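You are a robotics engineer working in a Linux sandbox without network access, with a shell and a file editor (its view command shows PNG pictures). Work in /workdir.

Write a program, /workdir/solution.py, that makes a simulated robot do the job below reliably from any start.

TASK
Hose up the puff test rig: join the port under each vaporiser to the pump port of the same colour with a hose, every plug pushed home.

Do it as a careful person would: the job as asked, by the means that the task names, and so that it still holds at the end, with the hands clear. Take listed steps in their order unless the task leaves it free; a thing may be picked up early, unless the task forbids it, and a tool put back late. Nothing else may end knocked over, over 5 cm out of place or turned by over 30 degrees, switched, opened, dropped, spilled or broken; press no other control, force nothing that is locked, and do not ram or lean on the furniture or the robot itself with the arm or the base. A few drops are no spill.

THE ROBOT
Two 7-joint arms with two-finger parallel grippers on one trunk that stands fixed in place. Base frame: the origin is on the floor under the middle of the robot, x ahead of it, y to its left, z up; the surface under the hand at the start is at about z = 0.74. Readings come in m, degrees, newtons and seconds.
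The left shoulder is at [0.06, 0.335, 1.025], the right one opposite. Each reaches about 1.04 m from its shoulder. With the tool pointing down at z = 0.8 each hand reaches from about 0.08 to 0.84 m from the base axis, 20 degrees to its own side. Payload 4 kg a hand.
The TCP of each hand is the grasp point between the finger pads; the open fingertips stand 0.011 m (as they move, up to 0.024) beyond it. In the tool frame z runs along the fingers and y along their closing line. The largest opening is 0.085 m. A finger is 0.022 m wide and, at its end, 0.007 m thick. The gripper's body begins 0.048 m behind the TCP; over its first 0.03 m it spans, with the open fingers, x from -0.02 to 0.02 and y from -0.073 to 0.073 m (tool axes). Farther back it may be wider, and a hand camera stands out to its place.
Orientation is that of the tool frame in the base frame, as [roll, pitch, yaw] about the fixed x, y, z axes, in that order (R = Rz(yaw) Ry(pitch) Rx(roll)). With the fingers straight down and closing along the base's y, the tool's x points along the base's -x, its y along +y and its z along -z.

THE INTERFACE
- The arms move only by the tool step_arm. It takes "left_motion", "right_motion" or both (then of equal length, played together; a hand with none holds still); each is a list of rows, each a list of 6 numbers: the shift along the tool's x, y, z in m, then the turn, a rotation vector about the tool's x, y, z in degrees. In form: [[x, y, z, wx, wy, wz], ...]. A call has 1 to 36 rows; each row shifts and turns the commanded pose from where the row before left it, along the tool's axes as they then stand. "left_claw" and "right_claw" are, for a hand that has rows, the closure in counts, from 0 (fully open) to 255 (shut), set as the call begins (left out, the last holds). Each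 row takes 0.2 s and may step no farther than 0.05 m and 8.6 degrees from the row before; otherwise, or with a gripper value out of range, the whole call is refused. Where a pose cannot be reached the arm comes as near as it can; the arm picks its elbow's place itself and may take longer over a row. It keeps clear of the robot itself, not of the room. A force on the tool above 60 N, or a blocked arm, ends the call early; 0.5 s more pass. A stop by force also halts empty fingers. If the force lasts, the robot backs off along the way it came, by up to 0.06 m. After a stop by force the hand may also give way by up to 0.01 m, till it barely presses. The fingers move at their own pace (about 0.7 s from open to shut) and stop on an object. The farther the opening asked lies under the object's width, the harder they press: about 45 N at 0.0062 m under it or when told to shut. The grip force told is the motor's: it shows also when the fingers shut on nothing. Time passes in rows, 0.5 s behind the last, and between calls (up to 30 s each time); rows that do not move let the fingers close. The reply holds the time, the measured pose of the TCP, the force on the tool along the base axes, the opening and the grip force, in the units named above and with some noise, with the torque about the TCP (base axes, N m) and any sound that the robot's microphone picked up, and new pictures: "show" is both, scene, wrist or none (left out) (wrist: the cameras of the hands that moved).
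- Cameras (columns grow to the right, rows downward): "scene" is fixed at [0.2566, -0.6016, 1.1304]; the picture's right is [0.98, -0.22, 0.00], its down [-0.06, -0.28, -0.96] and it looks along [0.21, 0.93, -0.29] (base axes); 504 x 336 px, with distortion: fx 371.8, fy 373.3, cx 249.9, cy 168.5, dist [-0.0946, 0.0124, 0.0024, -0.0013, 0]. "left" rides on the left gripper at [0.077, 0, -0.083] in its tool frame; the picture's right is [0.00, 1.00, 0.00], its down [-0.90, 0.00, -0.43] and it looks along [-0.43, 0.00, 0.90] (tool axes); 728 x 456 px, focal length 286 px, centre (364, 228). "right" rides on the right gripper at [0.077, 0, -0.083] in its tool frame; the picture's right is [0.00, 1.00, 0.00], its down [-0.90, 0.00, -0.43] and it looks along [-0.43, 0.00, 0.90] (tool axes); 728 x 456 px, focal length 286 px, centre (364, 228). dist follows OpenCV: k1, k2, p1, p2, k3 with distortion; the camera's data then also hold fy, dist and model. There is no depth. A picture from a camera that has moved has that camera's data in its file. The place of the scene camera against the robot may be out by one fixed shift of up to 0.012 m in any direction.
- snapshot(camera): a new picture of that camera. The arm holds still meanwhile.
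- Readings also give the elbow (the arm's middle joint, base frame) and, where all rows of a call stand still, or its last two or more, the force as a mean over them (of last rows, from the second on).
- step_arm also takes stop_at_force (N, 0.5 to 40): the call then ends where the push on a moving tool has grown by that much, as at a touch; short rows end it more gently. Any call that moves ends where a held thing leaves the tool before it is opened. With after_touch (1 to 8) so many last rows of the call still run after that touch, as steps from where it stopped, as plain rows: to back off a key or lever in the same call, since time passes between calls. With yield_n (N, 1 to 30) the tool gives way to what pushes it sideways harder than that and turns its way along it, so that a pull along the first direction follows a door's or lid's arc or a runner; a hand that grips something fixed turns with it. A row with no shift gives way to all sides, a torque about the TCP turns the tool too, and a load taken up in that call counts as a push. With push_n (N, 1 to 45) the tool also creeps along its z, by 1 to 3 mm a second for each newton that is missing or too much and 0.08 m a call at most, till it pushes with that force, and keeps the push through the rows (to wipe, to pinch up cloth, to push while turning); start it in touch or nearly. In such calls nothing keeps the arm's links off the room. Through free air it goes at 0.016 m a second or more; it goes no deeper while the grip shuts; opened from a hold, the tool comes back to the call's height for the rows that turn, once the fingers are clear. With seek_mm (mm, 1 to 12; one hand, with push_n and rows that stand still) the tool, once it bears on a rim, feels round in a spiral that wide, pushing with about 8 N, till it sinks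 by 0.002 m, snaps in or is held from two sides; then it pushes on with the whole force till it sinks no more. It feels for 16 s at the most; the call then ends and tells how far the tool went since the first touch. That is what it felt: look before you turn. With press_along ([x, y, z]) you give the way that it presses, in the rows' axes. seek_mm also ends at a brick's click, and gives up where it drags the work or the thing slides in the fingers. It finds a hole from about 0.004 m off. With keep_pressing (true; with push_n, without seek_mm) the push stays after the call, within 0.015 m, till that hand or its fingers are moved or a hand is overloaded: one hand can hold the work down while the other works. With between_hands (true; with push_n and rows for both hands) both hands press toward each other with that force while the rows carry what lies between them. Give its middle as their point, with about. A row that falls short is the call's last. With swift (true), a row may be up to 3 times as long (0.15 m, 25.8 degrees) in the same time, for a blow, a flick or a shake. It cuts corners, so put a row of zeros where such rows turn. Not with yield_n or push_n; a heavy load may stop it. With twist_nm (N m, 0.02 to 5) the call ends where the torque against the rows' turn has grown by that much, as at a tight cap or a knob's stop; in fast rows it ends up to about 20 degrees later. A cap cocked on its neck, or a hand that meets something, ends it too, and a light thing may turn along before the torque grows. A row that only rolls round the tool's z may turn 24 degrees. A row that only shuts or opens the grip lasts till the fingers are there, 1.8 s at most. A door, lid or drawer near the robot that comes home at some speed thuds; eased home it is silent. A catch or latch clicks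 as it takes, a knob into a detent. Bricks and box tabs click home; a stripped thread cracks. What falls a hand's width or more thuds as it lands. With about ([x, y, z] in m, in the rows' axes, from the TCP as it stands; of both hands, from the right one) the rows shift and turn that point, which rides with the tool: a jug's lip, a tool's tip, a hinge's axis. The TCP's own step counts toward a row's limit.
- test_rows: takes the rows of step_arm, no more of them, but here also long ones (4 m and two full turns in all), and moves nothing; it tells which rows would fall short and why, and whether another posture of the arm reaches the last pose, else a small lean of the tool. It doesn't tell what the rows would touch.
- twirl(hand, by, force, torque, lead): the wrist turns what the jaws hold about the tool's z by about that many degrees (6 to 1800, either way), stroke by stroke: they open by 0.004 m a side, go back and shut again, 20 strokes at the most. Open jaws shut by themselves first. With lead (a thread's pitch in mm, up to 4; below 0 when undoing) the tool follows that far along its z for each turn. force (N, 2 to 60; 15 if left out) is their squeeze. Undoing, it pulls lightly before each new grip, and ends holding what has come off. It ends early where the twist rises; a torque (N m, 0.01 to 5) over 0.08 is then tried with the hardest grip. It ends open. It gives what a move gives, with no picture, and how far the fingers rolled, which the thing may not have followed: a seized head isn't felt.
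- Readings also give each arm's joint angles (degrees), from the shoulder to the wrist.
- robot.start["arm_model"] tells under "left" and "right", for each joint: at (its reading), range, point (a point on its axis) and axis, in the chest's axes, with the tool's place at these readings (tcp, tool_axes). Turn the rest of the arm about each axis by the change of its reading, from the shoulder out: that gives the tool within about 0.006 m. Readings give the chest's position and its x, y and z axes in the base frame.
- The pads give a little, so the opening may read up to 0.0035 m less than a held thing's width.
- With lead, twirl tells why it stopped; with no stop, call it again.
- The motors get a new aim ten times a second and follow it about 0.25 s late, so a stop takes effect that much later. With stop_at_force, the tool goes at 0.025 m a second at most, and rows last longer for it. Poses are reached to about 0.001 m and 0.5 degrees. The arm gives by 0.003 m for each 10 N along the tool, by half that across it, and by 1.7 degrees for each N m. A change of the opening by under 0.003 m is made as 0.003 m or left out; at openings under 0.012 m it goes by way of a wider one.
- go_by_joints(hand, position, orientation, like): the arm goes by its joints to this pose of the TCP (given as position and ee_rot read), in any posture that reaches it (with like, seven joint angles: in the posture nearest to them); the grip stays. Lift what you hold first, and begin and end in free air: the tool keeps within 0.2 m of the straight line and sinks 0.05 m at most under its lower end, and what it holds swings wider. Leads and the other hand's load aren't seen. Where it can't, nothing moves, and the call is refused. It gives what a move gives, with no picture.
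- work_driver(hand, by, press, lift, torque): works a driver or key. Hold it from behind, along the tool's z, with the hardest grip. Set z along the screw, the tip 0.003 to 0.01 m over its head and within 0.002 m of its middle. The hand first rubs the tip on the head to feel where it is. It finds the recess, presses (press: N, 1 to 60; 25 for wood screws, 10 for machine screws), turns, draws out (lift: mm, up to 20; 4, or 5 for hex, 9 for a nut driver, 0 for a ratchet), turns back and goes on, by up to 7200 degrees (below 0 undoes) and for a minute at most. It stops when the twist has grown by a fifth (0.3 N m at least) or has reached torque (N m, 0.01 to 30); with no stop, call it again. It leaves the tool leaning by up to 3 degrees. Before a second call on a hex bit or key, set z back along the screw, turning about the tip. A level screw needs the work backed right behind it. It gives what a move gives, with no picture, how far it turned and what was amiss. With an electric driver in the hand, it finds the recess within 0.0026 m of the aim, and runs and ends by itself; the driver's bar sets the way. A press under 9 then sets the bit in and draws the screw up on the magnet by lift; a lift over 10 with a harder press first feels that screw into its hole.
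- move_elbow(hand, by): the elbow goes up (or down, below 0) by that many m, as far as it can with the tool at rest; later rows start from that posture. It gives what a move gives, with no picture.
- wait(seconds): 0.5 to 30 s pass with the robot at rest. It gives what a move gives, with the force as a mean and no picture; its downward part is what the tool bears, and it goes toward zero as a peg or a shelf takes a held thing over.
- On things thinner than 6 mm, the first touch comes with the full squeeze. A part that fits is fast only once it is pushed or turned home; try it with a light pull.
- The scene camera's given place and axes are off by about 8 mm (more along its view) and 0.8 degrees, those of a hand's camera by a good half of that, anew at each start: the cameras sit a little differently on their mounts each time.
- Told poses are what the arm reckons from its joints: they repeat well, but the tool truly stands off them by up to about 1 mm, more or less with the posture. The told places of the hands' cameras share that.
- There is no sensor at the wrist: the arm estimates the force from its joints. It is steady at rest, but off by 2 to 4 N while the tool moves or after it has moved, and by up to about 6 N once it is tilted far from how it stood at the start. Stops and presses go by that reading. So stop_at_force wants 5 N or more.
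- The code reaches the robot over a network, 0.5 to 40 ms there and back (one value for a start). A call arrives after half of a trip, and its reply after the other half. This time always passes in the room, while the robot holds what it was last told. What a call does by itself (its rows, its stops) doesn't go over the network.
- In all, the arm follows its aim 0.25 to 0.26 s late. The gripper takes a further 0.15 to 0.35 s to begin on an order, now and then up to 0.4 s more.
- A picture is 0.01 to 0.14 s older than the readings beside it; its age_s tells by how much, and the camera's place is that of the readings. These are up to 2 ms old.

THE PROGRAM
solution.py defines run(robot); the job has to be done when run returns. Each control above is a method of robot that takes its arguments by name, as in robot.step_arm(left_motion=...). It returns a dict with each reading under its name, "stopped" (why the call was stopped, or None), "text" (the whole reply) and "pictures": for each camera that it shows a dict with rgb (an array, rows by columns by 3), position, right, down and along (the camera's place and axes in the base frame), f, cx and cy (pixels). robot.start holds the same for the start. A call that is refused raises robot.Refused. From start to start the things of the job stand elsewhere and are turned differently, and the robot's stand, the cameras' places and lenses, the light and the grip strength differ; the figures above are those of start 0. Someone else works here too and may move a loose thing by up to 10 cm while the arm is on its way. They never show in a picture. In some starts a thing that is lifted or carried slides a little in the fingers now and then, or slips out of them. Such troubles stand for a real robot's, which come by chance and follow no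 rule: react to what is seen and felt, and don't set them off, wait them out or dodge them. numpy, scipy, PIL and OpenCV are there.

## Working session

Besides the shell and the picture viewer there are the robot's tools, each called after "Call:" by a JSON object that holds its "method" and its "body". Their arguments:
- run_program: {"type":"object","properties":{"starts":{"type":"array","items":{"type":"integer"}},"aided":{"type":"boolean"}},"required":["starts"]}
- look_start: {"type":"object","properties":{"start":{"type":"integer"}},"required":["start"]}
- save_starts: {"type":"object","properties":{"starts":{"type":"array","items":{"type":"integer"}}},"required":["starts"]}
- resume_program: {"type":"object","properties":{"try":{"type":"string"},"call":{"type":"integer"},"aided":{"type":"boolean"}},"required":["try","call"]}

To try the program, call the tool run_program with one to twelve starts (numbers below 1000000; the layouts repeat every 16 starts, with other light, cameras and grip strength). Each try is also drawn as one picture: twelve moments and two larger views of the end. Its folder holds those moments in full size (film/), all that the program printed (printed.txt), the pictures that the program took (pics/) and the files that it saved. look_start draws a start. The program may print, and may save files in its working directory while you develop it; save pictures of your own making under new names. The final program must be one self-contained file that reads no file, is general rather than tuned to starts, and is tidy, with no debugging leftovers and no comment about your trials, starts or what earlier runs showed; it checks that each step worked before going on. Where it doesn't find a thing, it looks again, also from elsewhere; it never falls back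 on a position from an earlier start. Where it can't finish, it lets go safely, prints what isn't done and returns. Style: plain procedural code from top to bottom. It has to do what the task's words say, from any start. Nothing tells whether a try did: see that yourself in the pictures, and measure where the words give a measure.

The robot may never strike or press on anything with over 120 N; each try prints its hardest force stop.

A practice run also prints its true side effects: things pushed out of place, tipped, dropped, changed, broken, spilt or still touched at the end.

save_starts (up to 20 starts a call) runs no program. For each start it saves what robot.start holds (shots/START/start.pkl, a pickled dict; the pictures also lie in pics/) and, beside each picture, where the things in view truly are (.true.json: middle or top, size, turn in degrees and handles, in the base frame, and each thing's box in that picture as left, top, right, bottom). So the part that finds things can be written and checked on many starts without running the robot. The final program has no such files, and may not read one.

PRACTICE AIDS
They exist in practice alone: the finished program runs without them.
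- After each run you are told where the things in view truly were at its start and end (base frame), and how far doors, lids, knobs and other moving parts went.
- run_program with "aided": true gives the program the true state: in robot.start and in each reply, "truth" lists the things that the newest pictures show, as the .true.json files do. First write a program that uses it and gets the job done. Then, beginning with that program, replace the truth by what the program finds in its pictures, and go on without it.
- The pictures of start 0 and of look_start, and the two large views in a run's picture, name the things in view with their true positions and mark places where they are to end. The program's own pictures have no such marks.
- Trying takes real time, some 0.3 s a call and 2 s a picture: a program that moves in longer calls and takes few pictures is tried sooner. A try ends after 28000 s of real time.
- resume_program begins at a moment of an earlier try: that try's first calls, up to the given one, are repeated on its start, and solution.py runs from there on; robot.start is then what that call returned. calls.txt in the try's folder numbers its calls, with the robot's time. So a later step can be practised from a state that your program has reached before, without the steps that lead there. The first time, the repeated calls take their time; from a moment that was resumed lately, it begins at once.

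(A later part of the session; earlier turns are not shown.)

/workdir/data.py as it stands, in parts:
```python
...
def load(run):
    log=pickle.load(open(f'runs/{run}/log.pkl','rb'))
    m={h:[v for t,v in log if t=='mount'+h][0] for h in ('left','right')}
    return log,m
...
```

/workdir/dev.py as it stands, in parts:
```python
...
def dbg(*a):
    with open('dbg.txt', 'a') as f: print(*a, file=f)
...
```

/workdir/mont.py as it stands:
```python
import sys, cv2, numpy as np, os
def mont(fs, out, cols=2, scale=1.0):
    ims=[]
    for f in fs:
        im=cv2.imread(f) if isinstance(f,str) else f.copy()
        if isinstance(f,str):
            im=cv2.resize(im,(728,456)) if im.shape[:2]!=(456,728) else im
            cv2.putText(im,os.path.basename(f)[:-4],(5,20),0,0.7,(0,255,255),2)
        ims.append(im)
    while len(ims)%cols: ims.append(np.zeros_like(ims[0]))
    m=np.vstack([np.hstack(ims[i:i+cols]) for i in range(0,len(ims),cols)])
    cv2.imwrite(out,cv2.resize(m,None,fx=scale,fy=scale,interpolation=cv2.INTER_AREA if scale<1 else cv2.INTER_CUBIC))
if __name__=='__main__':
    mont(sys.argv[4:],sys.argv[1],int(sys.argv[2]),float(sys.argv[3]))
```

```bash
cd /workdir && sed -n 760,1000p sol.py
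```

```text
    """Pushes a point of the tool toward the rig while the hand gives way to the sides; tells whether a plug snapped in."""
    along = pose_of(cell, hand)[1].T @ heading(cell['rows'][hand]['yaw'])
    turns = [0, 0, 0] + [3, 3, -3, -3, -3, -3, 3, 3] * (2 if twist else 0)
    rows = {hand: [np.r_[0, 0, 0, turn * along] for turn in turns]}
    return 'snap' in play(cell, rows, push_n=force, press_along=along.tolist(), about=point.tolist(), **(options or {'yield_n': 3}))['text']


def set_tip(cell, hand, port, held, over=0.0, seek=0):
    """Sets a held plug's tip against the rig with a light push, feeling round if asked; gives how deep it got, and whether it snapped in."""
    carry(cell, held, {hand: before_port(cell, hand, port, 0.005, over)}, still=2)
    carry(cell, held, {hand: before_port(cell, hand, port, -0.012, over)}, step=0.003, stop_at_force=8)
    if not holds(cell, hand):
        return 0.0, False
    dbg_first = depth_in(cell, hand, port, held)
    snapped = bool(seek) and press(cell, hand, held[hand], 9, seek_mm=seek)
    snapped = press(cell, hand, held[hand], 14, yield_n=1) or snapped
    depth = depth_in(cell, hand, port, held)
    dbg('FACE' if over else 'START', hand, seek, 'depth %.1f' % (1000 * depth), 'first %.1f' % (1000 * dbg_first), snapped)
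    return depth, press(cell, hand, held[hand], 2) or snapped


def start_plug(cell, hand, port, held):
    """Gets a held plug's tip into its bore, where it goes deeper than on the face above it; tells whether it did."""
    on_face, snapped = set_tip(cell, hand, port, held, over=0.009)
    for seek in (0, 4, 8):
        depth = on_face
        if not snapped and holds(cell, hand):
            nudge(cell, {hand: -0.004 * AHEAD}, still=0)
            depth, snapped = set_tip(cell, hand, port, held, seek=seek)
        if snapped:
            cell['filled'][hand, port] = 'home'
        if snapped or (depth > on_face + 0.002 and holds(cell, hand)):
            return True
    return False


def push_home(cell, hand, port, held):
    """Twists and pushes a plug that is held in its bore, harder and harder, till it snaps in or slides in the fingers."""
    start = depth_in(cell, hand, port, held)
    for force in (20, 24, 28, 31, 34):
        snapped = press(cell, hand, held[hand] - [0, 0, 0.003], force, twist=True)
        dbg('PUSH', hand, force, 'depth %.1f' % (1000 * depth_in(cell, hand, port, held)), snapped, 'lean %.0f' % angles_of(hand, pose_of(cell, hand)[1])[1])
        if snapped or not holds(cell, hand) or depth_in(cell, hand, port, held) > start + TIP:
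            break
    cell['filled'][hand, port] = 'home' if press(cell, hand, held[hand], 2) or snapped else 'short'


def shove_pose(cell, hand, port, over=0.0):
    rear, yaw = before_port(cell, hand, port, BODY / 2 + 0.001, over)
    return rear - tool_axes(yaw, 2) @ EDGE, (yaw, 2, 0)


def shove_home(cell, hand, port):
    """Pushes a plug that stands in its bore home by its rear face, with a finger on each side of the hose."""
    go(cell, {hand: shove_pose(cell, hand, port)}, step=0.005, stop_at_force=12)
    grip(cell, [hand], 0.009)
    touched = nudge(cell, {hand: (TIP + 0.007) * heading(cell['rows'][hand]['yaw'])}, step=0.003, still=0, stop_at_force=6)['stopped']
    for force in (20, 24, 28, 32, 38, 44) if touched else ():
        snapped = press(cell, hand, EDGE, force, twist=True)
        dbg('PUSH shove', hand, force, 'depth %.1f' % (1000 * (depth_in(cell, hand, port, {hand: EDGE}) + BODY / 2)), snapped)
        if snapped or depth_in(cell, hand, port, {hand: EDGE}) + BODY / 2 > TIP + 0.007:
            break
    if touched and (press(cell, hand, EDGE, 2) or snapped):
        cell['filled'][hand, port] = 'home'
    grip(cell, [hand], ASTRIDE + 0.002)


def plug_in(cell, held, job):
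    """Brings the held plugs to their ports, pushes them home and lets go; tells whether they went into the bores."""
    for gap, over, options in [(0.05, 0.06, {}), (0.016, 0.03, {}), (0.008, 0, {'step': 0.01, 'still': 2, 'show': 'wrist'})]:
        if not carry(cell, held, {hand: before_port(cell, hand, job[hand], gap, over) for hand in held}, **options):
            return False
    for hand in held:
        dbg_plug(cell, hand, held)
        correct_aim(cell, hand, job[hand], held)
    if not all(start_plug(cell, hand, job[hand], held) for hand in held):
        nudge(cell, {hand: (0 if (hand, job[hand]) in cell['filled'] else -0.025) * AHEAD for hand in held}, step=0.005, still=0)
        return False
    for hand in held:
        if (hand, job[hand]) not in cell['filled']:
            push_home(cell, hand, job[hand], held)
    grip(cell, held, ASTRIDE + 0.002)
    for hand in held:
        if cell['filled'][hand, job[hand]] == 'short':
            shove_home(cell, hand, job[hand])
    nudge(cell, {hand: np.array([-0.004, 0, 0.04]) for hand in held}, step=0.02, still=0)
    rise(cell, held)
    return True


# The steps of the job; a job gives for each hand the number of the port in its row that one hose is to join

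def unstarted(cell):
    return [job for job in cell['jobs'] if not any(port in cell['filled'] for port in job.items())]


def fit_hose(cell, scene, plugs, job):
    """Takes a loose hose by both ends, draws it from under the plugged hoses, makes sure that it is one hose, and plugs it in."""
    held = pick(cell, plugs)
    if held is None:
        return
    middle = (plugs['left']['at'] + plugs['right']['at']) / 2
    lifted = {hand: (plug['at'] + 0.025 * UP + 0.012 * (middle - plug['at']), plug['yaw']) for hand, plug in plugs.items()}
    middle[0] = min(middle[0], cell['middle'][0] - (0.21 if cell['filled'] else 0.1))
    straight = {hand: (middle + [0, side * (SPAN / 2 - 0.009), 0.032], side * 90) for hand, side in SIDE.items()}
    ready = carry(cell, held, lifted, step=0.01) and carry(cell, held, straight, step=0.015, still=2)
    if ready:
        taut = nudge(cell, {hand: np.array([0, side * 0.025, 0]) for hand, side in SIDE.items()}, step=0.004, still=0, stop_at_force=6)['stopped']
        dbg('span', round(np.linalg.norm(centre_of(cell, 'left', held) - centre_of(cell, 'right', held)), 4))
        if not taut:
            cell['strangers'].append([plug['at'] for plug in plugs.values()])
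            put_down(cell, plugs)
            return
        ready = carry(cell, held, {hand: (centre_of(cell, hand, held) + [0, -side * 0.025, 0.06], side * 90) for hand, side in SIDE.items()})
    if not (ready and plug_in(cell, held, job)):
        drop_job(cell, scene, held, plugs, job)


def fit_end(cell, scene, hand, plug, job):
    """Takes a loose plug, makes sure by a gentle pull that its hose comes from the job's other port, and plugs it in."""
    held = pick(cell, {hand: plug})
    if held is None:
        return
    anchor, yaw = before_port(cell, OTHER[hand], job[OTHER[hand]], -TIP)[0], SIDE[hand] * 125
    for place in [(plug['at'] + 0.07 * UP, plug['yaw']), (anchor + 0.3 * heading(yaw) + 0.03 * UP, yaw)]:
        carry(cell, held, {hand: place}, stop_at_force=10)
    taut = nudge(cell, {hand: (SPAN - 0.28) * heading(yaw)}, step=0.005, still=0, stop_at_force=6)['stopped']
    span = np.linalg.norm(centre_of(cell, hand, held) - anchor)
    dbg('NOTE end span', round(span, 4), bool(taut))
    nudge(cell, {hand: -0.05 * heading(yaw)}, step=0.025, still=0)
    if not (taut and abs(span - SPAN + 0.01) < 0.02):
        put_down(cell, {hand: plug})
    elif not plug_in(cell, held, job):
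        drop_job(cell, scene, held, {hand: plug}, job)


def straighten(cell, scene, hand, plug):
    """Lays a hose out anew by the one end that the fingers can get at."""
    held = pick(cell, {hand: plug})
    if held:
        lay_out(cell, scene, held, plug)


def push_again(cell, hand, port):
    go(cell, {hand: shove_pose(cell, hand, port, 0.12), **stand_by(cell, [hand])}, still=0, **claws([hand], ASTRIDE + 0.002))
    go(cell, {hand: shove_pose(cell, hand, port, 0.03)}, step=0.025)
    shove_home(cell, hand, port)
    rise(cell, [hand])


def lies_ready(cell, plugs):
    """Whether a hose lies stretched out with a plug on each hand's side, tips outward."""
    outward = [angle_gap(plug['yaw'], SIDE[hand] * 90) < 70 and SIDE[hand] * (plug['at'][1] - cell['middle'][1]) > 0 for hand, plug in plugs.items()]
    return outward == [True, True] and plugs['left']['at'][1] - plugs['right']['at'][1] > 0.75 * SPAN


def choices(cell, scene):
    """All that could be done next, each as a cost, the spot that it concerns, and the step with its arguments.

    Hoses near the rig come first, since plugged hoses will cover them; work among the plugged hoses comes last.
    """
    fresh = unstarted(cell)
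    halves = [(hand, job) for job in cell['jobs'] if job not in fresh for hand in SIDE if (hand, job[hand]) not in cell['filled']]
    for (hand, port), state in cell['filled'].items():
        if state == 'short':
            yield 0.05, cell['rows'][hand]['ports'][port], push_again, (hand, port)
    groups = [(0.1, hose) for hose in scene['hoses'] if fresh]
    for plug in scene['plugs']:
        if plug['hose'] is None and halves:
            groups.append((0.09, {halves[0][0]: plug}))
        elif plug['hose'] is None and fresh:
            groups.append((0.3, {'left' if plug['at'][1] > cell['middle'][1] else 'right': plug}))
    for cost, plugs in groups:
        cost += 0.01 * (cell['middle'][0] - max(plug['at'][0] for plug in plugs.values()))
        covered = {hand: 0.3 * under_hoses(cell, plug['at']) for hand, plug in plugs.items()}
        litter = {hand: litter_around(scene, plug, plug['at']) for hand, plug in plugs.items()}
        free = [hand for hand, plug in plugs.items() if graspable(cell, litter[hand], hand, plug)]
        if len(free) == 2 and lies_ready(cell, plugs):
            yield cost + sum(covered.values()), plugs['left']['at'], fit_hose, (scene, plugs, fresh[0])
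        for hand, plug in plugs.items():
            if hand not in free:
                effort, pose, shift = plan_push(cell, scene, litter[hand], hand, plug)
                if pose:
                    yield cost + covered[hand] + max(0, effort - 0.1) * (1 if free else 0.001), plug['at'], push_aside, (hand, pose, shift)
            elif len(plugs) == 1 and halves:
                yield cost + covered[hand], plug['at'], fit_end, (scene, hand, plug, halves[0][1])
            else:
                yield cost + covered[hand] + 0.13, plug['at'], straighten, (scene, hand, plug)


def next_step(cell, scene):
    """Does the cheapest thing that can be done; what has been tried at a spot costs more each time. Tells whether there was any."""
    ranked = []
    for cost, spot, step, arguments in choices(cell, scene):
        tries = sum(step is earlier and near(spot, [place], 0.012) for earlier, place in cell['tried'])
        if tries < 4:
            ranked.append((cost + 0.06 * tries, spot, step, arguments))
    if ranked:
        cost, spot, step, arguments = min(ranked, key=lambda choice: choice[0])
        dbg('option', step.__name__, round(cost, 3), (1000 * spot[:2]).round())
        cell['tried'].append((step, spot.copy()))
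        step(cell, *arguments)
    return bool(ranked)


def colour_jobs(cell):
    """Pairs the ports of the two rows by colour, the innermost first."""
    left, right = cell['rows']['left'], cell['rows']['right']
    pairs = zip(*linear_sum_assignment(angle_gap(left['hues'][:, None], right['hues'])))
    return sorted(({'left': int(i), 'right': int(k)} for i, k in pairs), key=lambda job: max(job['left'], 4 - job['right']))


def hose_up(cell):
    """Looks and does the next step, till two looks in a row from different places leave nothing to do."""
    idle = 0
    for _ in range(40):
        idle = 0 if next_step(cell, look_over(cell, idle)) else idle + 1
        if idle == (2 if list(cell['filled'].values()) == ['home'] * 10 else 4):
            break


def run(robot):
    cell = {'robot': robot, 'now': robot.start, 'filled': {}, 'awkward': [], 'strangers': [], 'tried': []}
    if not ready_posture(cell):
        print('Not done: the arms did not reach their working posture, so no hose is fitted.')
        return
    if not find_rig(cell):
        print('Not done: the two rows of ports were not found, so no hose is fitted.')
        return
    cell['jobs'] = colour_jobs(cell)
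    hose_up(cell)
    undone = [f'port {port + 1} of the {hand} row' for hand in SIDE for port in range(5) if cell['filled'].get((hand, port)) != 'home']
    print('Not done: no plug has snapped home in ' + ', '.join(undone) + '.' if undone else 'Done: all ten plugs snapped home.')
```

```bash
cd /workdir && cat brief.py; cat ml.py; cat show.sh; ls runs/016_start2; cat runs/016_start2/printed.txt; cat runs/016_start13/printed.txt
```

```text
import sys,re,glob
for d in sorted(glob.glob('runs/%s*'%sys.argv[1])):
    out=[]; L=open(d+'/dbg.txt').read().split('\n')
    for l in L:
        w=l.split()
        if not w: continue
        if w[0]=='option': out.append('\n   '+w[1].replace('fit_hose','FIT'))
        elif w[0]=='plugs':
            n=w.index('pairs')-1; pr=re.findall(r'\((\d+), (\d+), (\d+)\)',l); mx=max([int(p[2]) for p in pr]+[0])
            if n!=2*len(pr) or mx>15: out.append('<%d plugs %d pairs max %d>'%(n,len(pr),mx))
        elif w[0]=='START':
            if w[2]!='0' or float(w[4])<4.5: out.append('S%s%s:%s'%(w[1][0],w[2],w[4]))
        elif w[0]=='PUSH':
            if w[1]=='shove': out.append('shove%s%s:%s%s'%(w[2][0],w[3],w[5],'!' if w[6]=='True' else ''))
            elif w[5]=='True' or w[2]=='34': out.append('%s%s:%s%s(%s)'%(w[1][0],w[2],w[4],'!' if w[5]=='True' else '',w[7]))
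        elif w[0]=='INHAND':
            v=[float(x) for x in re.findall(r'-?\d+\.\d*',l)[:3]]; t=int(w[-2])
            if max(map(abs,v))>1.8 or abs(t-90)>2: out.append('[%s]'%l[7:])
        elif w[0]=='span':
            if not 0.433<float(w[1])<0.443: out.append(l)
        elif w[0] in('PICK','PUT','NOTE','REFUSED'): out.append('{'+l.replace('NOTE ','')+'}')
        elif 'held thing' in l or '60 N' in l or 'block' in l or 'thud' in l or 'short of' in l: out.append('{'+' '.join(w[:3])+' '+l[-28:]+'}')
    s=' '.join(out)
    print(d[5:], s if len(sys.argv)>2 else s.replace('\n   ','|'))
import sys,pickle,cv2
from mont import mont
run=sys.argv[1]; log=pickle.load(open(f'runs/{run}/log.pkl','rb'))
ims=[]
for a in sys.argv[4:]:
    i=int(a[:-1]); cam={'l':'left','r':'right','s':'scene'}[a[-1]]
    im=cv2.resize(log[i-1][1]['pictures'][cam]['rgb'][...,::-1].copy(),(728,456))
    cv2.putText(im,a+' '+log[i-1][0],(5,20),0,0.7,(0,255,255),2); ims.append(im)
mont(ims,'v/a.png',int(sys.argv[2]),float(sys.argv[3]))
#!/bin/bash
# condensed log of one run
grep -E "^(plugs|option|PICK|PUT|span|START|PUSH|INHAND|REFUSED|survey|NOTE)|held thing|slide .* row|blocked|60 N|thud" runs/$1/dbg.txt | grep -v "^option.*\[\]$" | cut -c1-${2:-150}
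calls.txt
dbg.txt
film
film.png
log.pkl
pics
printed.txt
solution.py
Not done: no plug has snapped home in port 3 of the right row.
Not done: no plug has snapped home in port 5 of the left row, port 4 of the right row.
```

```bash
cd /workdir && cat > brief.py <<'EOF'
import sys,re,glob
for d in sorted(glob.glob('runs/%s*'%sys.argv[1])):
    out=[]; L=open(d+'/dbg.txt').read().split('\n'); face={}; idx=0
    for l in L:
        w=l.split()
        if not w: continue
        if w[0].isdigit(): idx=int(w[0])
        if w[0]=='option': out.append('\n   @%d '%idx+w[1].replace('fit_hose','FIT')+('' if w[1]=='fit_hose' else ' '+''.join(w[2:3])+' '+' '.join(w[3:])))
        elif w[0]=='plugs':
            n=w.index('pairs')-1; pr=re.findall(r'\((\d+), (\d+), (\d+)\)',l); mx=max([int(p[2]) for p in pr]+[0])
            if n!=2*len(pr) or mx>15: out.append('<@%d %d plugs %d pairs max %d>'%(idx,n,len(pr),mx))
        elif w[0]=='FACE': face[w[1]]=float(w[4])
        elif w[0]=='START':
            d_=float(w[4])-face[w[1]]
            if w[2]!='0' or d_<3 or w[7]=='True': out.append('S%s%s:%.1f-%.1f%s'%(w[1][0],w[2],float(w[4]),face[w[1]],'!' if w[7]=='True' else ''))
        elif w[0]=='AIM':
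            if abs(float(w[2]))>1.5: out.append('aim%s%s'%(w[1][0],w[2]))
        elif w[0]=='PUSH':
            if w[1]=='shove': out.append('shove%s%s:%s%s'%(w[2][0],w[3],w[5],'!' if w[6]=='True' else ''))
            elif w[5]=='True' or w[2]=='34': out.append('%s%s:%s%s(%s)'%(w[1][0],w[2],w[4],'!' if w[5]=='True' else '',w[7]))
        elif w[0]=='INHAND':
            v=[float(x) for x in re.findall(r'-?\d+\.\d*',l)[:3]]; t=int(w[-2])
            if max(map(abs,v))>1.8 or abs(t-90)>2: out.append('[%s]'%l[7:])
        elif w[0]=='span':
            if not 0.433<float(w[1])<0.443: out.append(l)
        elif w[0] in('PICK','PUT','NOTE','REFUSED'): out.append('{'+l.replace('NOTE ','')+'}')
        elif 'held thing' in l or '60 N' in l or 'block' in l or 'thud' in l or 'short of' in l: out.append('{'+' '.join(w[:3])+' '+l[-28:]+'}')
    s=' '.join(out)
    print(d[5:], s if len(sys.argv)>2 else s.replace('\n   ','|'))
EOF
python3 brief.py 016 x
```

```text
016_start13 <@11 9 plugs 4 pairs max 6> 
   @12 push_aside 0.1 [595. 274.] {push aside left [-16.   6.   0.] tilt 16 height 5.3 over 1.9} <@19 9 plugs 4 pairs max 6> 
   @20 FIT l28:14.2!(25) r20:11.5!(19) 
   @62 FIT l24:14.8!(19) r20:11.4!(20) 
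   @103 FIT [left [-2.3  0.5  0.9] 90 0.0151] l20:14.8!(18) r20:9.9!(20) 
   @143 FIT l20:13.1!(17) r20:11.8!(20) 
   @183 straighten 0.23 [ 526. -209.] {PUT DOWN ['right']} 
   @201 straighten 0.231 [ 424. -221.] {PUT DOWN ['right']} 
   @219 straighten 0.291 [ 424. -221.] {PUT DOWN ['right']} 
   @237 straighten 0.351 [ 423. -220.] {PUT DOWN ['right']} 
   @255 push_aside 0.409 [546. 77.] {push aside left [ 1. 13.  0.] tilt 0 height 5.3 over -0.2} <@262 1 plugs 0 pairs max 0> 
   @263 straighten 0.411 [ 422. -222.] {PUT DOWN ['right']} 
   @281 push_aside 0.509 [535. 64.] {push aside left [ 4. 12.  0.] tilt 0 height 9.4 over 3.9} <@288 1 plugs 0 pairs max 0> <@289 2 plugs 0 pairs max 0> 
   @290 push_aside 0.606 [537. 75.] {push aside left [24. 82.  0.] tilt 0 height 8.1 over 2.6} <@297 1 plugs 0 pairs max 0> <@298 1 plugs 0 pairs max 0> 
   @299 push_aside 0.445 [557. 108.] {push aside left [-6. 49.  0.] tilt 0 height 17.6 over 12.2} 
   @304 push_aside 0.469 [556. 104.] {push aside left [  2. -13.   0.] tilt 0 height 12.1 over 6.7} <@309 2 plugs 0 pairs max 0> <@310 1 plugs 0 pairs max 0> <@311 2 plugs 0 pairs max 0> 
   @312 push_aside 0.529 [555. 102.] {push aside left [ 0. 13.  0.] tilt 0 height 17.1 over 11.7} 
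   @317 push_aside 0.633 [556. 103.] {push aside left [  4. -57.   0.] tilt 0 height 14.5 over 9.1} <@322 2 plugs 0 pairs max 0> <@323 1 plugs 0 pairs max 0> <@325 1 plugs 0 pairs max 0>
016_start14 
   @11 push_aside 0.1 [ 596. -178.] {push aside right [-33.  -3.   0.] tilt 16 height 1.5 over -0.0} 
   @18 FIT aimr-2.4 l24:11.7!(20) r24:14.2!(21) 
   @60 FIT l28:14.4!(26) r20:13.7!(20) 
   @102 FIT span 0.4256 aiml-1.6 [right [-3.3 -0.5  0.6] 89 0.0148] aimr-1.7 l24:12.3!(20) r20:15.0!(22) 
   @143 FIT [right [-2.6 -1.   0.4] 90 0.0148] l24:12.8!(20) r20:13.9!(20) 
   @184 FIT [right [-2.6 -0.8 -0.8] 90 0.0148] aimr-1.6 l28:13.0!(28) r28:17.8!(30)
016_start15 
   @11 push_aside 0.1 [ 577. -127.] {push aside right [-25.   4.   0.] tilt 8 height 1.8 over 0.4} 
   @18 push_aside 0.1 [ 557. -121.] {push aside right [-20.   7.   0.] tilt 0 height 1.9 over 0.5} 
   @25 push_aside 0.1 [638. 303.] {push aside left [-56.  10.   0.] tilt 16 height 1.7 over 0.2} 
   @32 push_aside 0.101 [583. 301.] {push aside left [-47. -15.   0.] tilt 0 height 1.8 over 0.3} 
   @39 push_aside 0.101 [538. 288.] {push aside left [-25. -15.   0.] tilt 0 height 1.7 over 0.3} 
   @46 push_aside 0.101 [515. 276.] {push aside left [-16. -14.   0.] tilt 0 height 1.4 over -0.1} 
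   @53 push_aside 0.101 [ 543. -116.] {push aside right [-19.   9.   0.] tilt 0 height 1.0 over -0.5} 
   @60 push_aside 0.102 [435. 209.] {push aside left [17.  3.  0.] tilt 0 height 9.5 over 4.0} 
   @67 FIT aimr-1.6 l28:12.8!(30) r20:13.9!(20) 
   @109 FIT l24:11.0!(21) r28:16.8!(34) 
   @152 FIT l24:12.6!(19) r20:13.8!(20) 
   @193 push_aside 0.209 [473. 276.] {push aside left [13.  1.  0.] tilt 0 height 2.0 over 0.5} 
   @200 straighten 0.231 [507. 272.] {PUT DOWN ['left']} 
   @218 push_aside 0.209 [ 503. -155.] {push aside right [13.  1.  0.] tilt 0 height 1.0 over -0.5} 
   @225 straighten 0.231 [421. 261.] {PUT DOWN ['left']} 
   @243 push_aside 0.101 [ 526. -161.] {push aside right [16.  6.  0.] tilt 0 height 8.6 over 3.1} 
   @250 FIT [right [-2.5 -0.5  0.5] 87 0.0147] l24:11.3!(22) r28:17.8!(30) 
   @293 FIT l24:12.7!(22) r28:18.0!(30)
016_start2 <@11 10 plugs 5 pairs max 44> 
   @11 FIT aiml-1.6 aimr-1.7 l28:15.1!(24) r20:14.1!(21) 
   @53 FIT aiml-1.6 l24:14.2!(19) r20:14.2!(19) 
   @94 FIT aimr-2.4 l31:15.7!(38) r24:15.5!(27) 
   @138 FIT aiml-1.7 l28:11.9!(29) r24:14.1!(25) 
   @181 straighten 0.23 [491. 227.] {PUT DOWN ['left']} 
   @199 straighten 0.231 [423. 312.] {PUT DOWN ['left']} <@217 2 plugs 0 pairs max 0> <@218 1 plugs 0 pairs max 0> <@219 1 plugs 0 pairs max 0> <@220 2 plugs 0 pairs max 0> 
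   @220 straighten 0.492 [425. 309.] {PUT DOWN ['left']} 
   @238 straighten 0.351 [423. 311.] {PUT DOWN ['left']} 
   @256 push_aside 0.409 [568. -49.] {push aside right [ 5. 12.  0.] tilt 0 height 7.1 over 1.7} 
   @263 FIT {272 carry l ht hand): the arm was blocke} {272 carry r ht hand): the arm was blocke} {no aim right 2} l28:13.9!(28) r24:14.8!(24) <@306 1 plugs 0 pairs max 0> {port empty right 1} <@307 1 plugs 0 pairs max 0> 
   @307 fit_end 0.091 [ 517. -145.] {end span 0.4291 True} [right [-3.1 -0.4 -1.4] 89 0.0132] Sr0:3.7-3.7 Sr4:10.0-3.7 r20:15.9!(21) {port empty right 2}
016_start3 
   @11 push_aside 0.1 [598. 224.] {push aside left [-33.  -0.   0.] tilt 8 height 3.4 over 1.0} 
   @18 push_aside 0.1 [561. 221.] {push aside left [-24.  -7.   0.] tilt 0 height 1.5 over 0.0} 
   @25 push_aside 0.1 [541. 216.] {push aside left [-16.  -7.   0.] tilt 0 height 1.6 over 0.1} 
   @32 push_aside 0.1 [ 601. -207.] {push aside right [-73.  -1.   0.] tilt 16 height 1.2 over -0.3} 
   @39 FIT [left [-2.3  1.3 -0.5] 90 0.0148] aiml2.2 l24:16.5!(22) r28:16.1!(35) 
   @82 FIT [left [-1.4  2.   0.6] 92 0.0153] aiml1.6 [right [-0.  -1.9  0.3] 92 0.0148] l24:15.3!(23) r20:13.0!(20) 
   @123 FIT {PICK FAILED ['right']} 
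   @131 push_aside 0.102 [ 399. -205.] {push aside right [17.  0.  0.] tilt 0 height 5.6 over 0.1} 
   @138 FIT l28:15.4!(25) r20:12.0!(18) 
   @180 push_aside 0.161 [531. 212.] {push aside left [-66. -39.   0.] tilt 0 height 2.3 over 0.8} 
   @187 FIT aiml1.9 l24:15.8!(19) r20:13.2!(21) 
   @228 straighten 0.231 [465. 180.] {PUT DOWN ['left']} 
   @246 straighten 0.231 [427. 214.] {PUT DOWN ['left']} 
   @264 straighten 0.291 [427. 211.] {PUT DOWN ['left']} 
   @282 FIT [left [-1.8  1.5  1.5] 82 0.0148] Sl0:2.0-1.3 Sl4:6.2-1.3 l24:14.5!(21) r20:13.2!(19)
016_start5 
   @11 push_aside 0.1 [600. 336.] {push aside left [-33.   4.   0.] tilt 16 height 1.3 over -0.2} 
   @18 FIT aiml-2.3 l28:15.1!(27) r20:13.7!(18) 
   @60 FIT [left [-2.5 -0.9  0.6] 91 0.0147] l31:15.6!(33) r20:12.8!(22) 
   @103 FIT {114 carry l  hand): the held thing left } {114 carry r  hand): the held thing left } {drop job idle ['left']} {PUT DOWN ['right']} 
   @129 push_aside 0.102 [409. 310.] {push aside left [-17.  -4.   0.] tilt 0 height 8.3 over 2.8} 
   @136 push_aside 0.102 [420. 290.] {push aside left [17.  2.  0.] tilt 0 height 8.2 over 2.8} 
   @143 push_aside 0.102 [435. 291.] {push aside left [17. -0.  0.] tilt 0 height 9.0 over 3.6} 
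   @150 FIT {PICK FAILED ['left']} 
   @158 push_aside 0.102 [424. 312.] {push aside left [-17.  -2.   0.] tilt 0 height 9.5 over 4.0} 
   @165 FIT aimr-1.6 l20:11.1!(18) r20:13.5!(21) 
   @205 FIT l24:12.8!(20) r20:13.4!(20) 
   @246 FIT l28:15.8!(32) r24:14.5!(19)
```

```bash
cd /workdir && grep -n -E "^(18[0-9]|19[0-9]|20[0-2]) |^plugs|^option" runs/016_start13/dbg.txt | sed -n 8,60p | cut -c1-200; python3 ml.py 016_start13 3 0.66 183l 183r 192s 201l 201r 210s 219l 219r 228s 2>&1 | tail -3
```

```text
117:option fit_hose 0.102 [484. 296.]
191:plugs 387,232,91(0.84) 438,278,90(0.81) 611,197,51(0.68) 404,-202,-86(0.85) 444,-157,-91(0.87) 526,-209,-86(0.85) pairs [(2, 5, 11), (1, 4, 4), (0, 3, 3)]
192:option fit_hose 0.102 [438. 278.]
264:plugs 387,232,92(0.88) 612,198,48(0.58) 405,-202,-88(0.86) 526,-209,-85(0.86) pairs [(1, 3, 13), (0, 2, 3)]
265:option fit_hose 0.102 [387. 232.]
329:180 plug_in l 0.6146 0.1067 0.8057 | -179.9 18.5 179.9 F -0.38 0.4 0.42 w 0.0223 t 342.8 
330:180 plug_in r 0.6148 -0.1736 0.8046 | -179.9 21.8 179.5 F 1.34 3.64 1.32 w 0.0223 t 342.8 
331:181 plug_in l 0.6132 0.1089 0.8489 | -179.8 19.0 180.0 F 0.2 0.9 -1.8 w 0.0223 t 343.9 
332:181 plug_in r 0.6125 -0.1734 0.8467 | -179.8 22.3 179.5 F 2.3 3.1 2.4 w 0.0223 t 343.9 
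333:182 rise l 0.6131 0.1083 0.9256 | -179.8 19.0 179.9 F 0.8 1.1 0.0 w 0.0223 t 345.1 
334:182 rise r 0.6117 -0.1744 0.9262 | -179.8 22.2 179.5 F -0.3 3.2 2.4 w 0.0223 t 345.1 
335:183 look_over l 0.5353 0.1499 0.9703 | 179.9 -7.8 179.8 F 1.22 1.32 0.31 w 0.0196 t 347.0 
336:183 look_over r 0.5349 -0.1085 0.9695 | -180.0 -7.6 -179.9 F 1.83 1.62 0.06 w 0.0196 t 347.0 
337:plugs 612,198,51(0.58) 526,-209,-84(0.85) pairs [(0, 1, 15)]
338:option straighten 0.23 [ 526. -209.]
339:184 pick l 0.4879 0.3206 1.005 | -179.9 9.9 -149.7 F 0.7 -0.6 -0.4 w 0.0196 t 351.6 
340:184 pick r 0.5244 -0.1969 0.9254 | -180.0 20.2 96.1 F 0.6 1.9 0.9 w 0.0196 t 351.6 
341:185 pick r 0.5248 -0.1966 0.8264 | -179.9 19.8 96.6 F -0.24 -0.71 -0.7 w 0.0196 t 353.4 
343:186 pick r 0.5245 -0.1955 0.7854 | -179.9 19.8 95.6 F 0.44 0.82 2.8 w 0.0196 t 356.2 
344:187 pick r 0.5253 -0.1961 0.7664 | 179.8 20.2 95.4 F -2.2 -2.1 1.4 w 0.0196 t 358.2 row 7 (right hand): the force on the to
345:188 pick r 0.5254 -0.1958 0.7664 | 179.8 20.2 95.4 F -1.8 -1.9 0.7 w 0.0196 t 359.0 
346:189 pick r 0.525 -0.1957 0.7666 | 179.8 20.2 95.4 F -0.94 -1.0 0.45 w 0.0151 t 360.9 
347:190 lay_out l 0.4891 0.4706 1.0044 | -179.7 9.7 -149.8 F 1.4 0.5 0.3 w 0.0196 t 362.3 
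348:191 carry r 0.5243 -0.1957 0.7967 | -179.8 20.0 95.6 F 0.2 1.0 1.1 w 0.0151 t 364.0 
349:192 carry r 0.3157 -0.1886 0.8248 | 179.9 20.1 60.0 F 0.3 1.8 -0.1 w 0.0151 t 373.0 
350:193 carry r 0.3913 0.0604 1.0886 | -180.0 19.9 80.6 F -0.6 0.2 0.5 w 0.0148 t 388.6 
352:194 lay_out r 0.3913 0.0602 1.0882 | 180.0 20.0 80.5 F -0.26 0.28 0.76 w 0.0148 t 391.1 
353:195 dbg_picture l 0.489 0.4701 1.0044 | 179.9 9.9 -149.9 F 1.16 1.52 0.02 w 0.0196 t 391.9 
354:195 dbg_picture r 0.3913 0.0602 1.0882 | 180.0 20.0 80.5 F -0.25 0.29 0.77 w 0.0148 t 391.9 
355:196 carry r 0.4248 -0.2062 0.8057 | -179.9 19.5 90.1 F -0.5 0.5 0.6 w 0.0148 t 396.6 
357:197 put_down r 0.4245 -0.207 0.7951 | 179.8 20.4 89.9 F 0.8 2.6 2.9 w 0.0148 t 397.3 
358:198 put_down r 0.4235 -0.2066 0.7678 | 179.7 19.9 90.0 F 0.7 0.3 -0.9 w 0.0148 t 399.1 
359:199 put_down r 0.4235 -0.2067 0.7679 | -179.7 19.8 90.1 F 1.64 -0.07 -0.26 w 0.0203 t 400.8 
360:200 rise r 0.4229 -0.2061 0.9264 | -179.8 19.8 90.1 F -0.3 1.3 1.9 w 0.0203 t 402.7 
361:201 look_over l 0.5349 0.1502 0.9703 | 180.0 -8.0 179.8 F 0.01 1.97 0.49 w 0.0196 t 406.6 
362:201 look_over r 0.5358 -0.1098 0.9694 | 179.8 -8.0 179.9 F 0.47 2.18 1.39 w 0.0203 t 406.6 
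363:plugs 568,114,24(0.72) 424,-221,-78(0.85) pairs [(0, 1, 8)]
364:option straighten 0.231 [ 424. -221.]
365:202 pick l 0.4885 0.3201 1.0048 | -179.6 10.1 -149.9 F 0.8 1.5 0.1 w 0.0196 t 411.3 
366:202 pick r 0.421 -0.2096 0.9263 | 179.9 20.0 102.2 F -0.6 -0.5 -0.2 w 0.0203 t 411.3 
389:plugs 558,98,11(0.79) 424,-221,-73(0.84) pairs [(0, 1, 12)]
390:option straighten 0.291 [ 424. -221.]
415:plugs 554,86,-6(0.54) 423,-220,-75(0.78) pairs [(0, 1, 8)]
416:option straighten 0.351 [ 423. -220.]
441:plugs 546,77,-4(0.59) 422,-221,-76(0.75) pairs [(0, 1, 8)]
442:option push_aside 0.409 [546.  77.]
453:plugs 422,-222,-75(0.75) pairs []
456:plugs 547,86,5(0.57) 422,-222,-74(0.66) pairs [(0, 1, 8)]
457:option straighten 0.411 [ 422. -222.]
482:plugs 535,64,-19(0.68) 423,-220,-80(0.69) pairs [(0, 1, 8)]
483:option push_aside 0.509 [535.  64.]
494:plugs 422,-220,-79(0.68) pairs []
497:plugs 539,73,164(0.59) 423,-227,-85(0.53) pairs []
    im=cv2.resize(log[i-1][1]['pictures'][cam]['rgb'][...,::-1].copy(),(728,456))
                  ~~~~~~~~~~~~~~~~~~~~~~~^^^^^
KeyError: 'scene'
```

```bash
cd /workdir && sed -n 347,356p runs/016_start13/dbg.txt | cut -c1-400; grep -n "carry r" runs/016_start13/dbg.txt | sed -n '/^\(3[5-9]\|4\)/p' | cut -c1-170; python3 ml.py 016_start13 3 0.66 183l 183r 195s 201l 201r 213s 219l 219r 231s 2>&1 | tail -3
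```

```text
190 lay_out l 0.4891 0.4706 1.0044 | -179.7 9.7 -149.8 F 1.4 0.5 0.3 w 0.0196 t 362.3 
191 carry r 0.5243 -0.1957 0.7967 | -179.8 20.0 95.6 F 0.2 1.0 1.1 w 0.0151 t 364.0 
192 carry r 0.3157 -0.1886 0.8248 | 179.9 20.1 60.0 F 0.3 1.8 -0.1 w 0.0151 t 373.0 
193 carry r 0.3913 0.0604 1.0886 | -180.0 19.9 80.6 F -0.6 0.2 0.5 w 0.0148 t 388.6 
     ['right hand out of reach, approached as far as the arm can: row 16 (row 16: joint 6 at its end (1 is at the shoulder); short by 0.02 m and 1.0 degrees)']
194 lay_out r 0.3913 0.0602 1.0882 | 180.0 20.0 80.5 F -0.26 0.28 0.76 w 0.0148 t 391.1 
195 dbg_picture l 0.489 0.4701 1.0044 | 179.9 9.9 -149.9 F 1.16 1.52 0.02 w 0.0196 t 391.9 
195 dbg_picture r 0.3913 0.0602 1.0882 | 180.0 20.0 80.5 F -0.25 0.29 0.77 w 0.0148 t 391.9 
196 carry r 0.4248 -0.2062 0.8057 | -179.9 19.5 90.1 F -0.5 0.5 0.6 w 0.0148 t 396.6 
PUT DOWN ['right']
350:193 carry r 0.3913 0.0604 1.0886 | -180.0 19.9 80.6 F -0.6 0.2 0.5 w 0.0148 t 388.6 
355:196 carry r 0.4248 -0.2062 0.8057 | -179.9 19.5 90.1 F -0.5 0.5 0.6 w 0.0148 t 396.6 
374:209 carry r 0.4217 -0.2085 0.7971 | 180.0 20.3 102.9 F -0.2 0.8 0.6 w 0.0148 t 423.3 
375:210 carry r 0.3153 -0.1891 0.8246 | -179.9 20.2 60.1 F 0.4 0.7 -1.2 w 0.0148 t 428.3 
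376:211 carry r 0.3901 0.0619 1.089 | 179.9 19.9 80.9 F -2.2 1.6 -1.0 w 0.0148 t 443.9 
381:214 carry r 0.424 -0.2066 0.8053 | 180.0 19.9 89.8 F -1.1 0.2 0.7 w 0.0148 t 451.8 
400:227 carry r 0.4205 -0.2082 0.7969 | -179.9 19.9 106.1 F 2.3 1.0 -0.4 w 0.0151 t 479.6 
401:228 carry r 0.3152 -0.1888 0.825 | -179.9 19.9 60.4 F 0.2 -0.1 0.9 w 0.0148 t 484.6 
402:229 carry r 0.3925 0.0617 1.086 | 179.8 20.2 80.6 F -0.3 1.9 -1.8 w 0.0148 t 500.0 
407:232 carry r 0.4234 -0.2075 0.8055 | 179.8 20.0 89.7 F -1.3 0.1 -0.6 w 0.0148 t 508.6 
426:245 carry r 0.421 -0.2081 0.7974 | 180.0 19.5 103.7 F 1.8 0.9 0.1 w 0.0148 t 536.4 
427:246 carry r 0.3154 -0.1878 0.8247 | 179.9 20.1 59.7 F -0.3 0.5 -1.5 w 0.0148 t 541.4 
428:247 carry r 0.3905 0.0634 1.0901 | 179.4 19.8 80.5 F 0.0 0.1 -1.6 w 0.0148 t 556.8 
433:250 carry r 0.4246 -0.2071 0.806 | -179.6 19.9 90.4 F 1.2 1.1 -1.5 w 0.0148 t 565.4 
467:271 carry r 0.4191 -0.2102 0.7968 | 179.9 20.0 103.5 F 0.7 1.3 0.9 w 0.0148 t 612.0 
468:272 carry r 0.3151 -0.1893 0.825 | -179.8 19.9 60.3 F 1.1 0.5 -1.8 w 0.0148 t 617.1 
469:273 carry r 0.3916 0.061 1.0866 | -179.8 20.2 81.0 F -1.4 -0.2 -0.4 w 0.0148 t 632.4 
474:276 carry r 0.424 -0.2085 0.8062 | 180.0 20.3 90.1 F -0.1 1.2 0.3 w 0.0148 t 640.4 
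```

View /workdir/v/a.png

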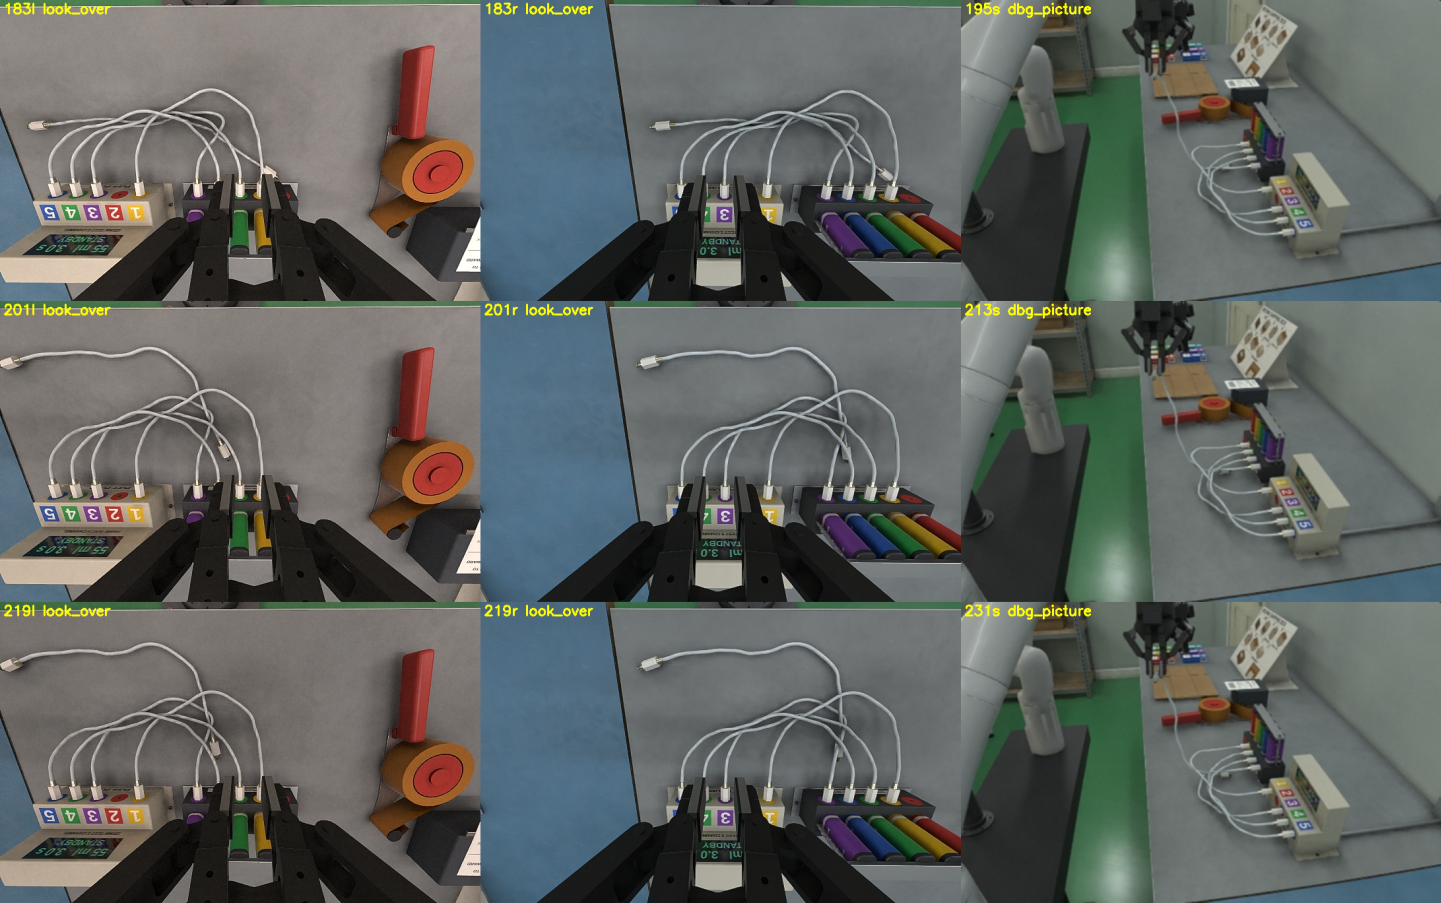

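```bash
cd /workdir && cat > ml2.py <<'EOF'
import sys,pickle,cv2
from mont import mont
ims=[]; logs={}
for a in sys.argv[3:]:
    if '_start' in a: run=a; logs[run]=logs.get(run) or pickle.load(open(f'runs/{run}/log.pkl','rb')); continue
    log=logs[run]; i=int(a[:-1]); cam={'l':'left','r':'right','s':'scene'}[a[-1]]
    while 'pictures' not in log[i-1][1] or cam not in log[i-1][1]['pictures']: i+=1
    im=cv2.resize(log[i-1][1]['pictures'][cam]['rgb'][...,::-1].copy(),(728,456))
    cv2.putText(im,run+' %d%s '%(i,a[-1])+log[i-1][0],(5,20),0,0.7,(0,255,255),2); ims.append(im)
mont(ims,'v/a.png',int(sys.argv[1]),float(sys.argv[2]))
EOF
python3 ml2.py 4 0.6 016_start2 11l 11r 181l 181r 016_start3 11l 11r 228l 228r 016_start15 11l 11r 200l 200r; for s in 2 3 15; do grep -E "^(plugs|option)" runs/016_start$s/dbg.txt | cut -c1-260 | awk '/straighten/{print p; print; exit} {p=$0}'; done; grep -m1 -E "^plugs" runs/016_start2/dbg.txt
```

```text
plugs 491,227,80(0.90) 623,-172,-68(0.83) pairs [(0, 1, 12)]
option straighten 0.23 [491. 227.]
plugs 465,180,139(0.86) 536,-198,-110(0.73) pairs [(0, 1, 5)]
option straighten 0.231 [465. 180.]
plugs 482,277,91(0.75) 507,272,132(0.85) 502,-156,-86(0.77) 529,-106,-124(0.55) pairs [(1, 3, 5), (0, 2, 11)]
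option straighten 0.231 [507. 272.]
plugs 385,256,90(0.90) 453,335,93(0.85) 442,267,93(0.89) 560,341,91(0.86) 509,235,109(0.88) 477,-98,-87(0.87) 382,-177,-91(0.87) 450,-167,-89(0.87) 564,-89,-98(0.87) 621,-166,-99(0.84) pairs [(4, 9, 44), (3, 8, 4), (2, 7, 4), (1, 5, 4), (0, 6, 4)]
```

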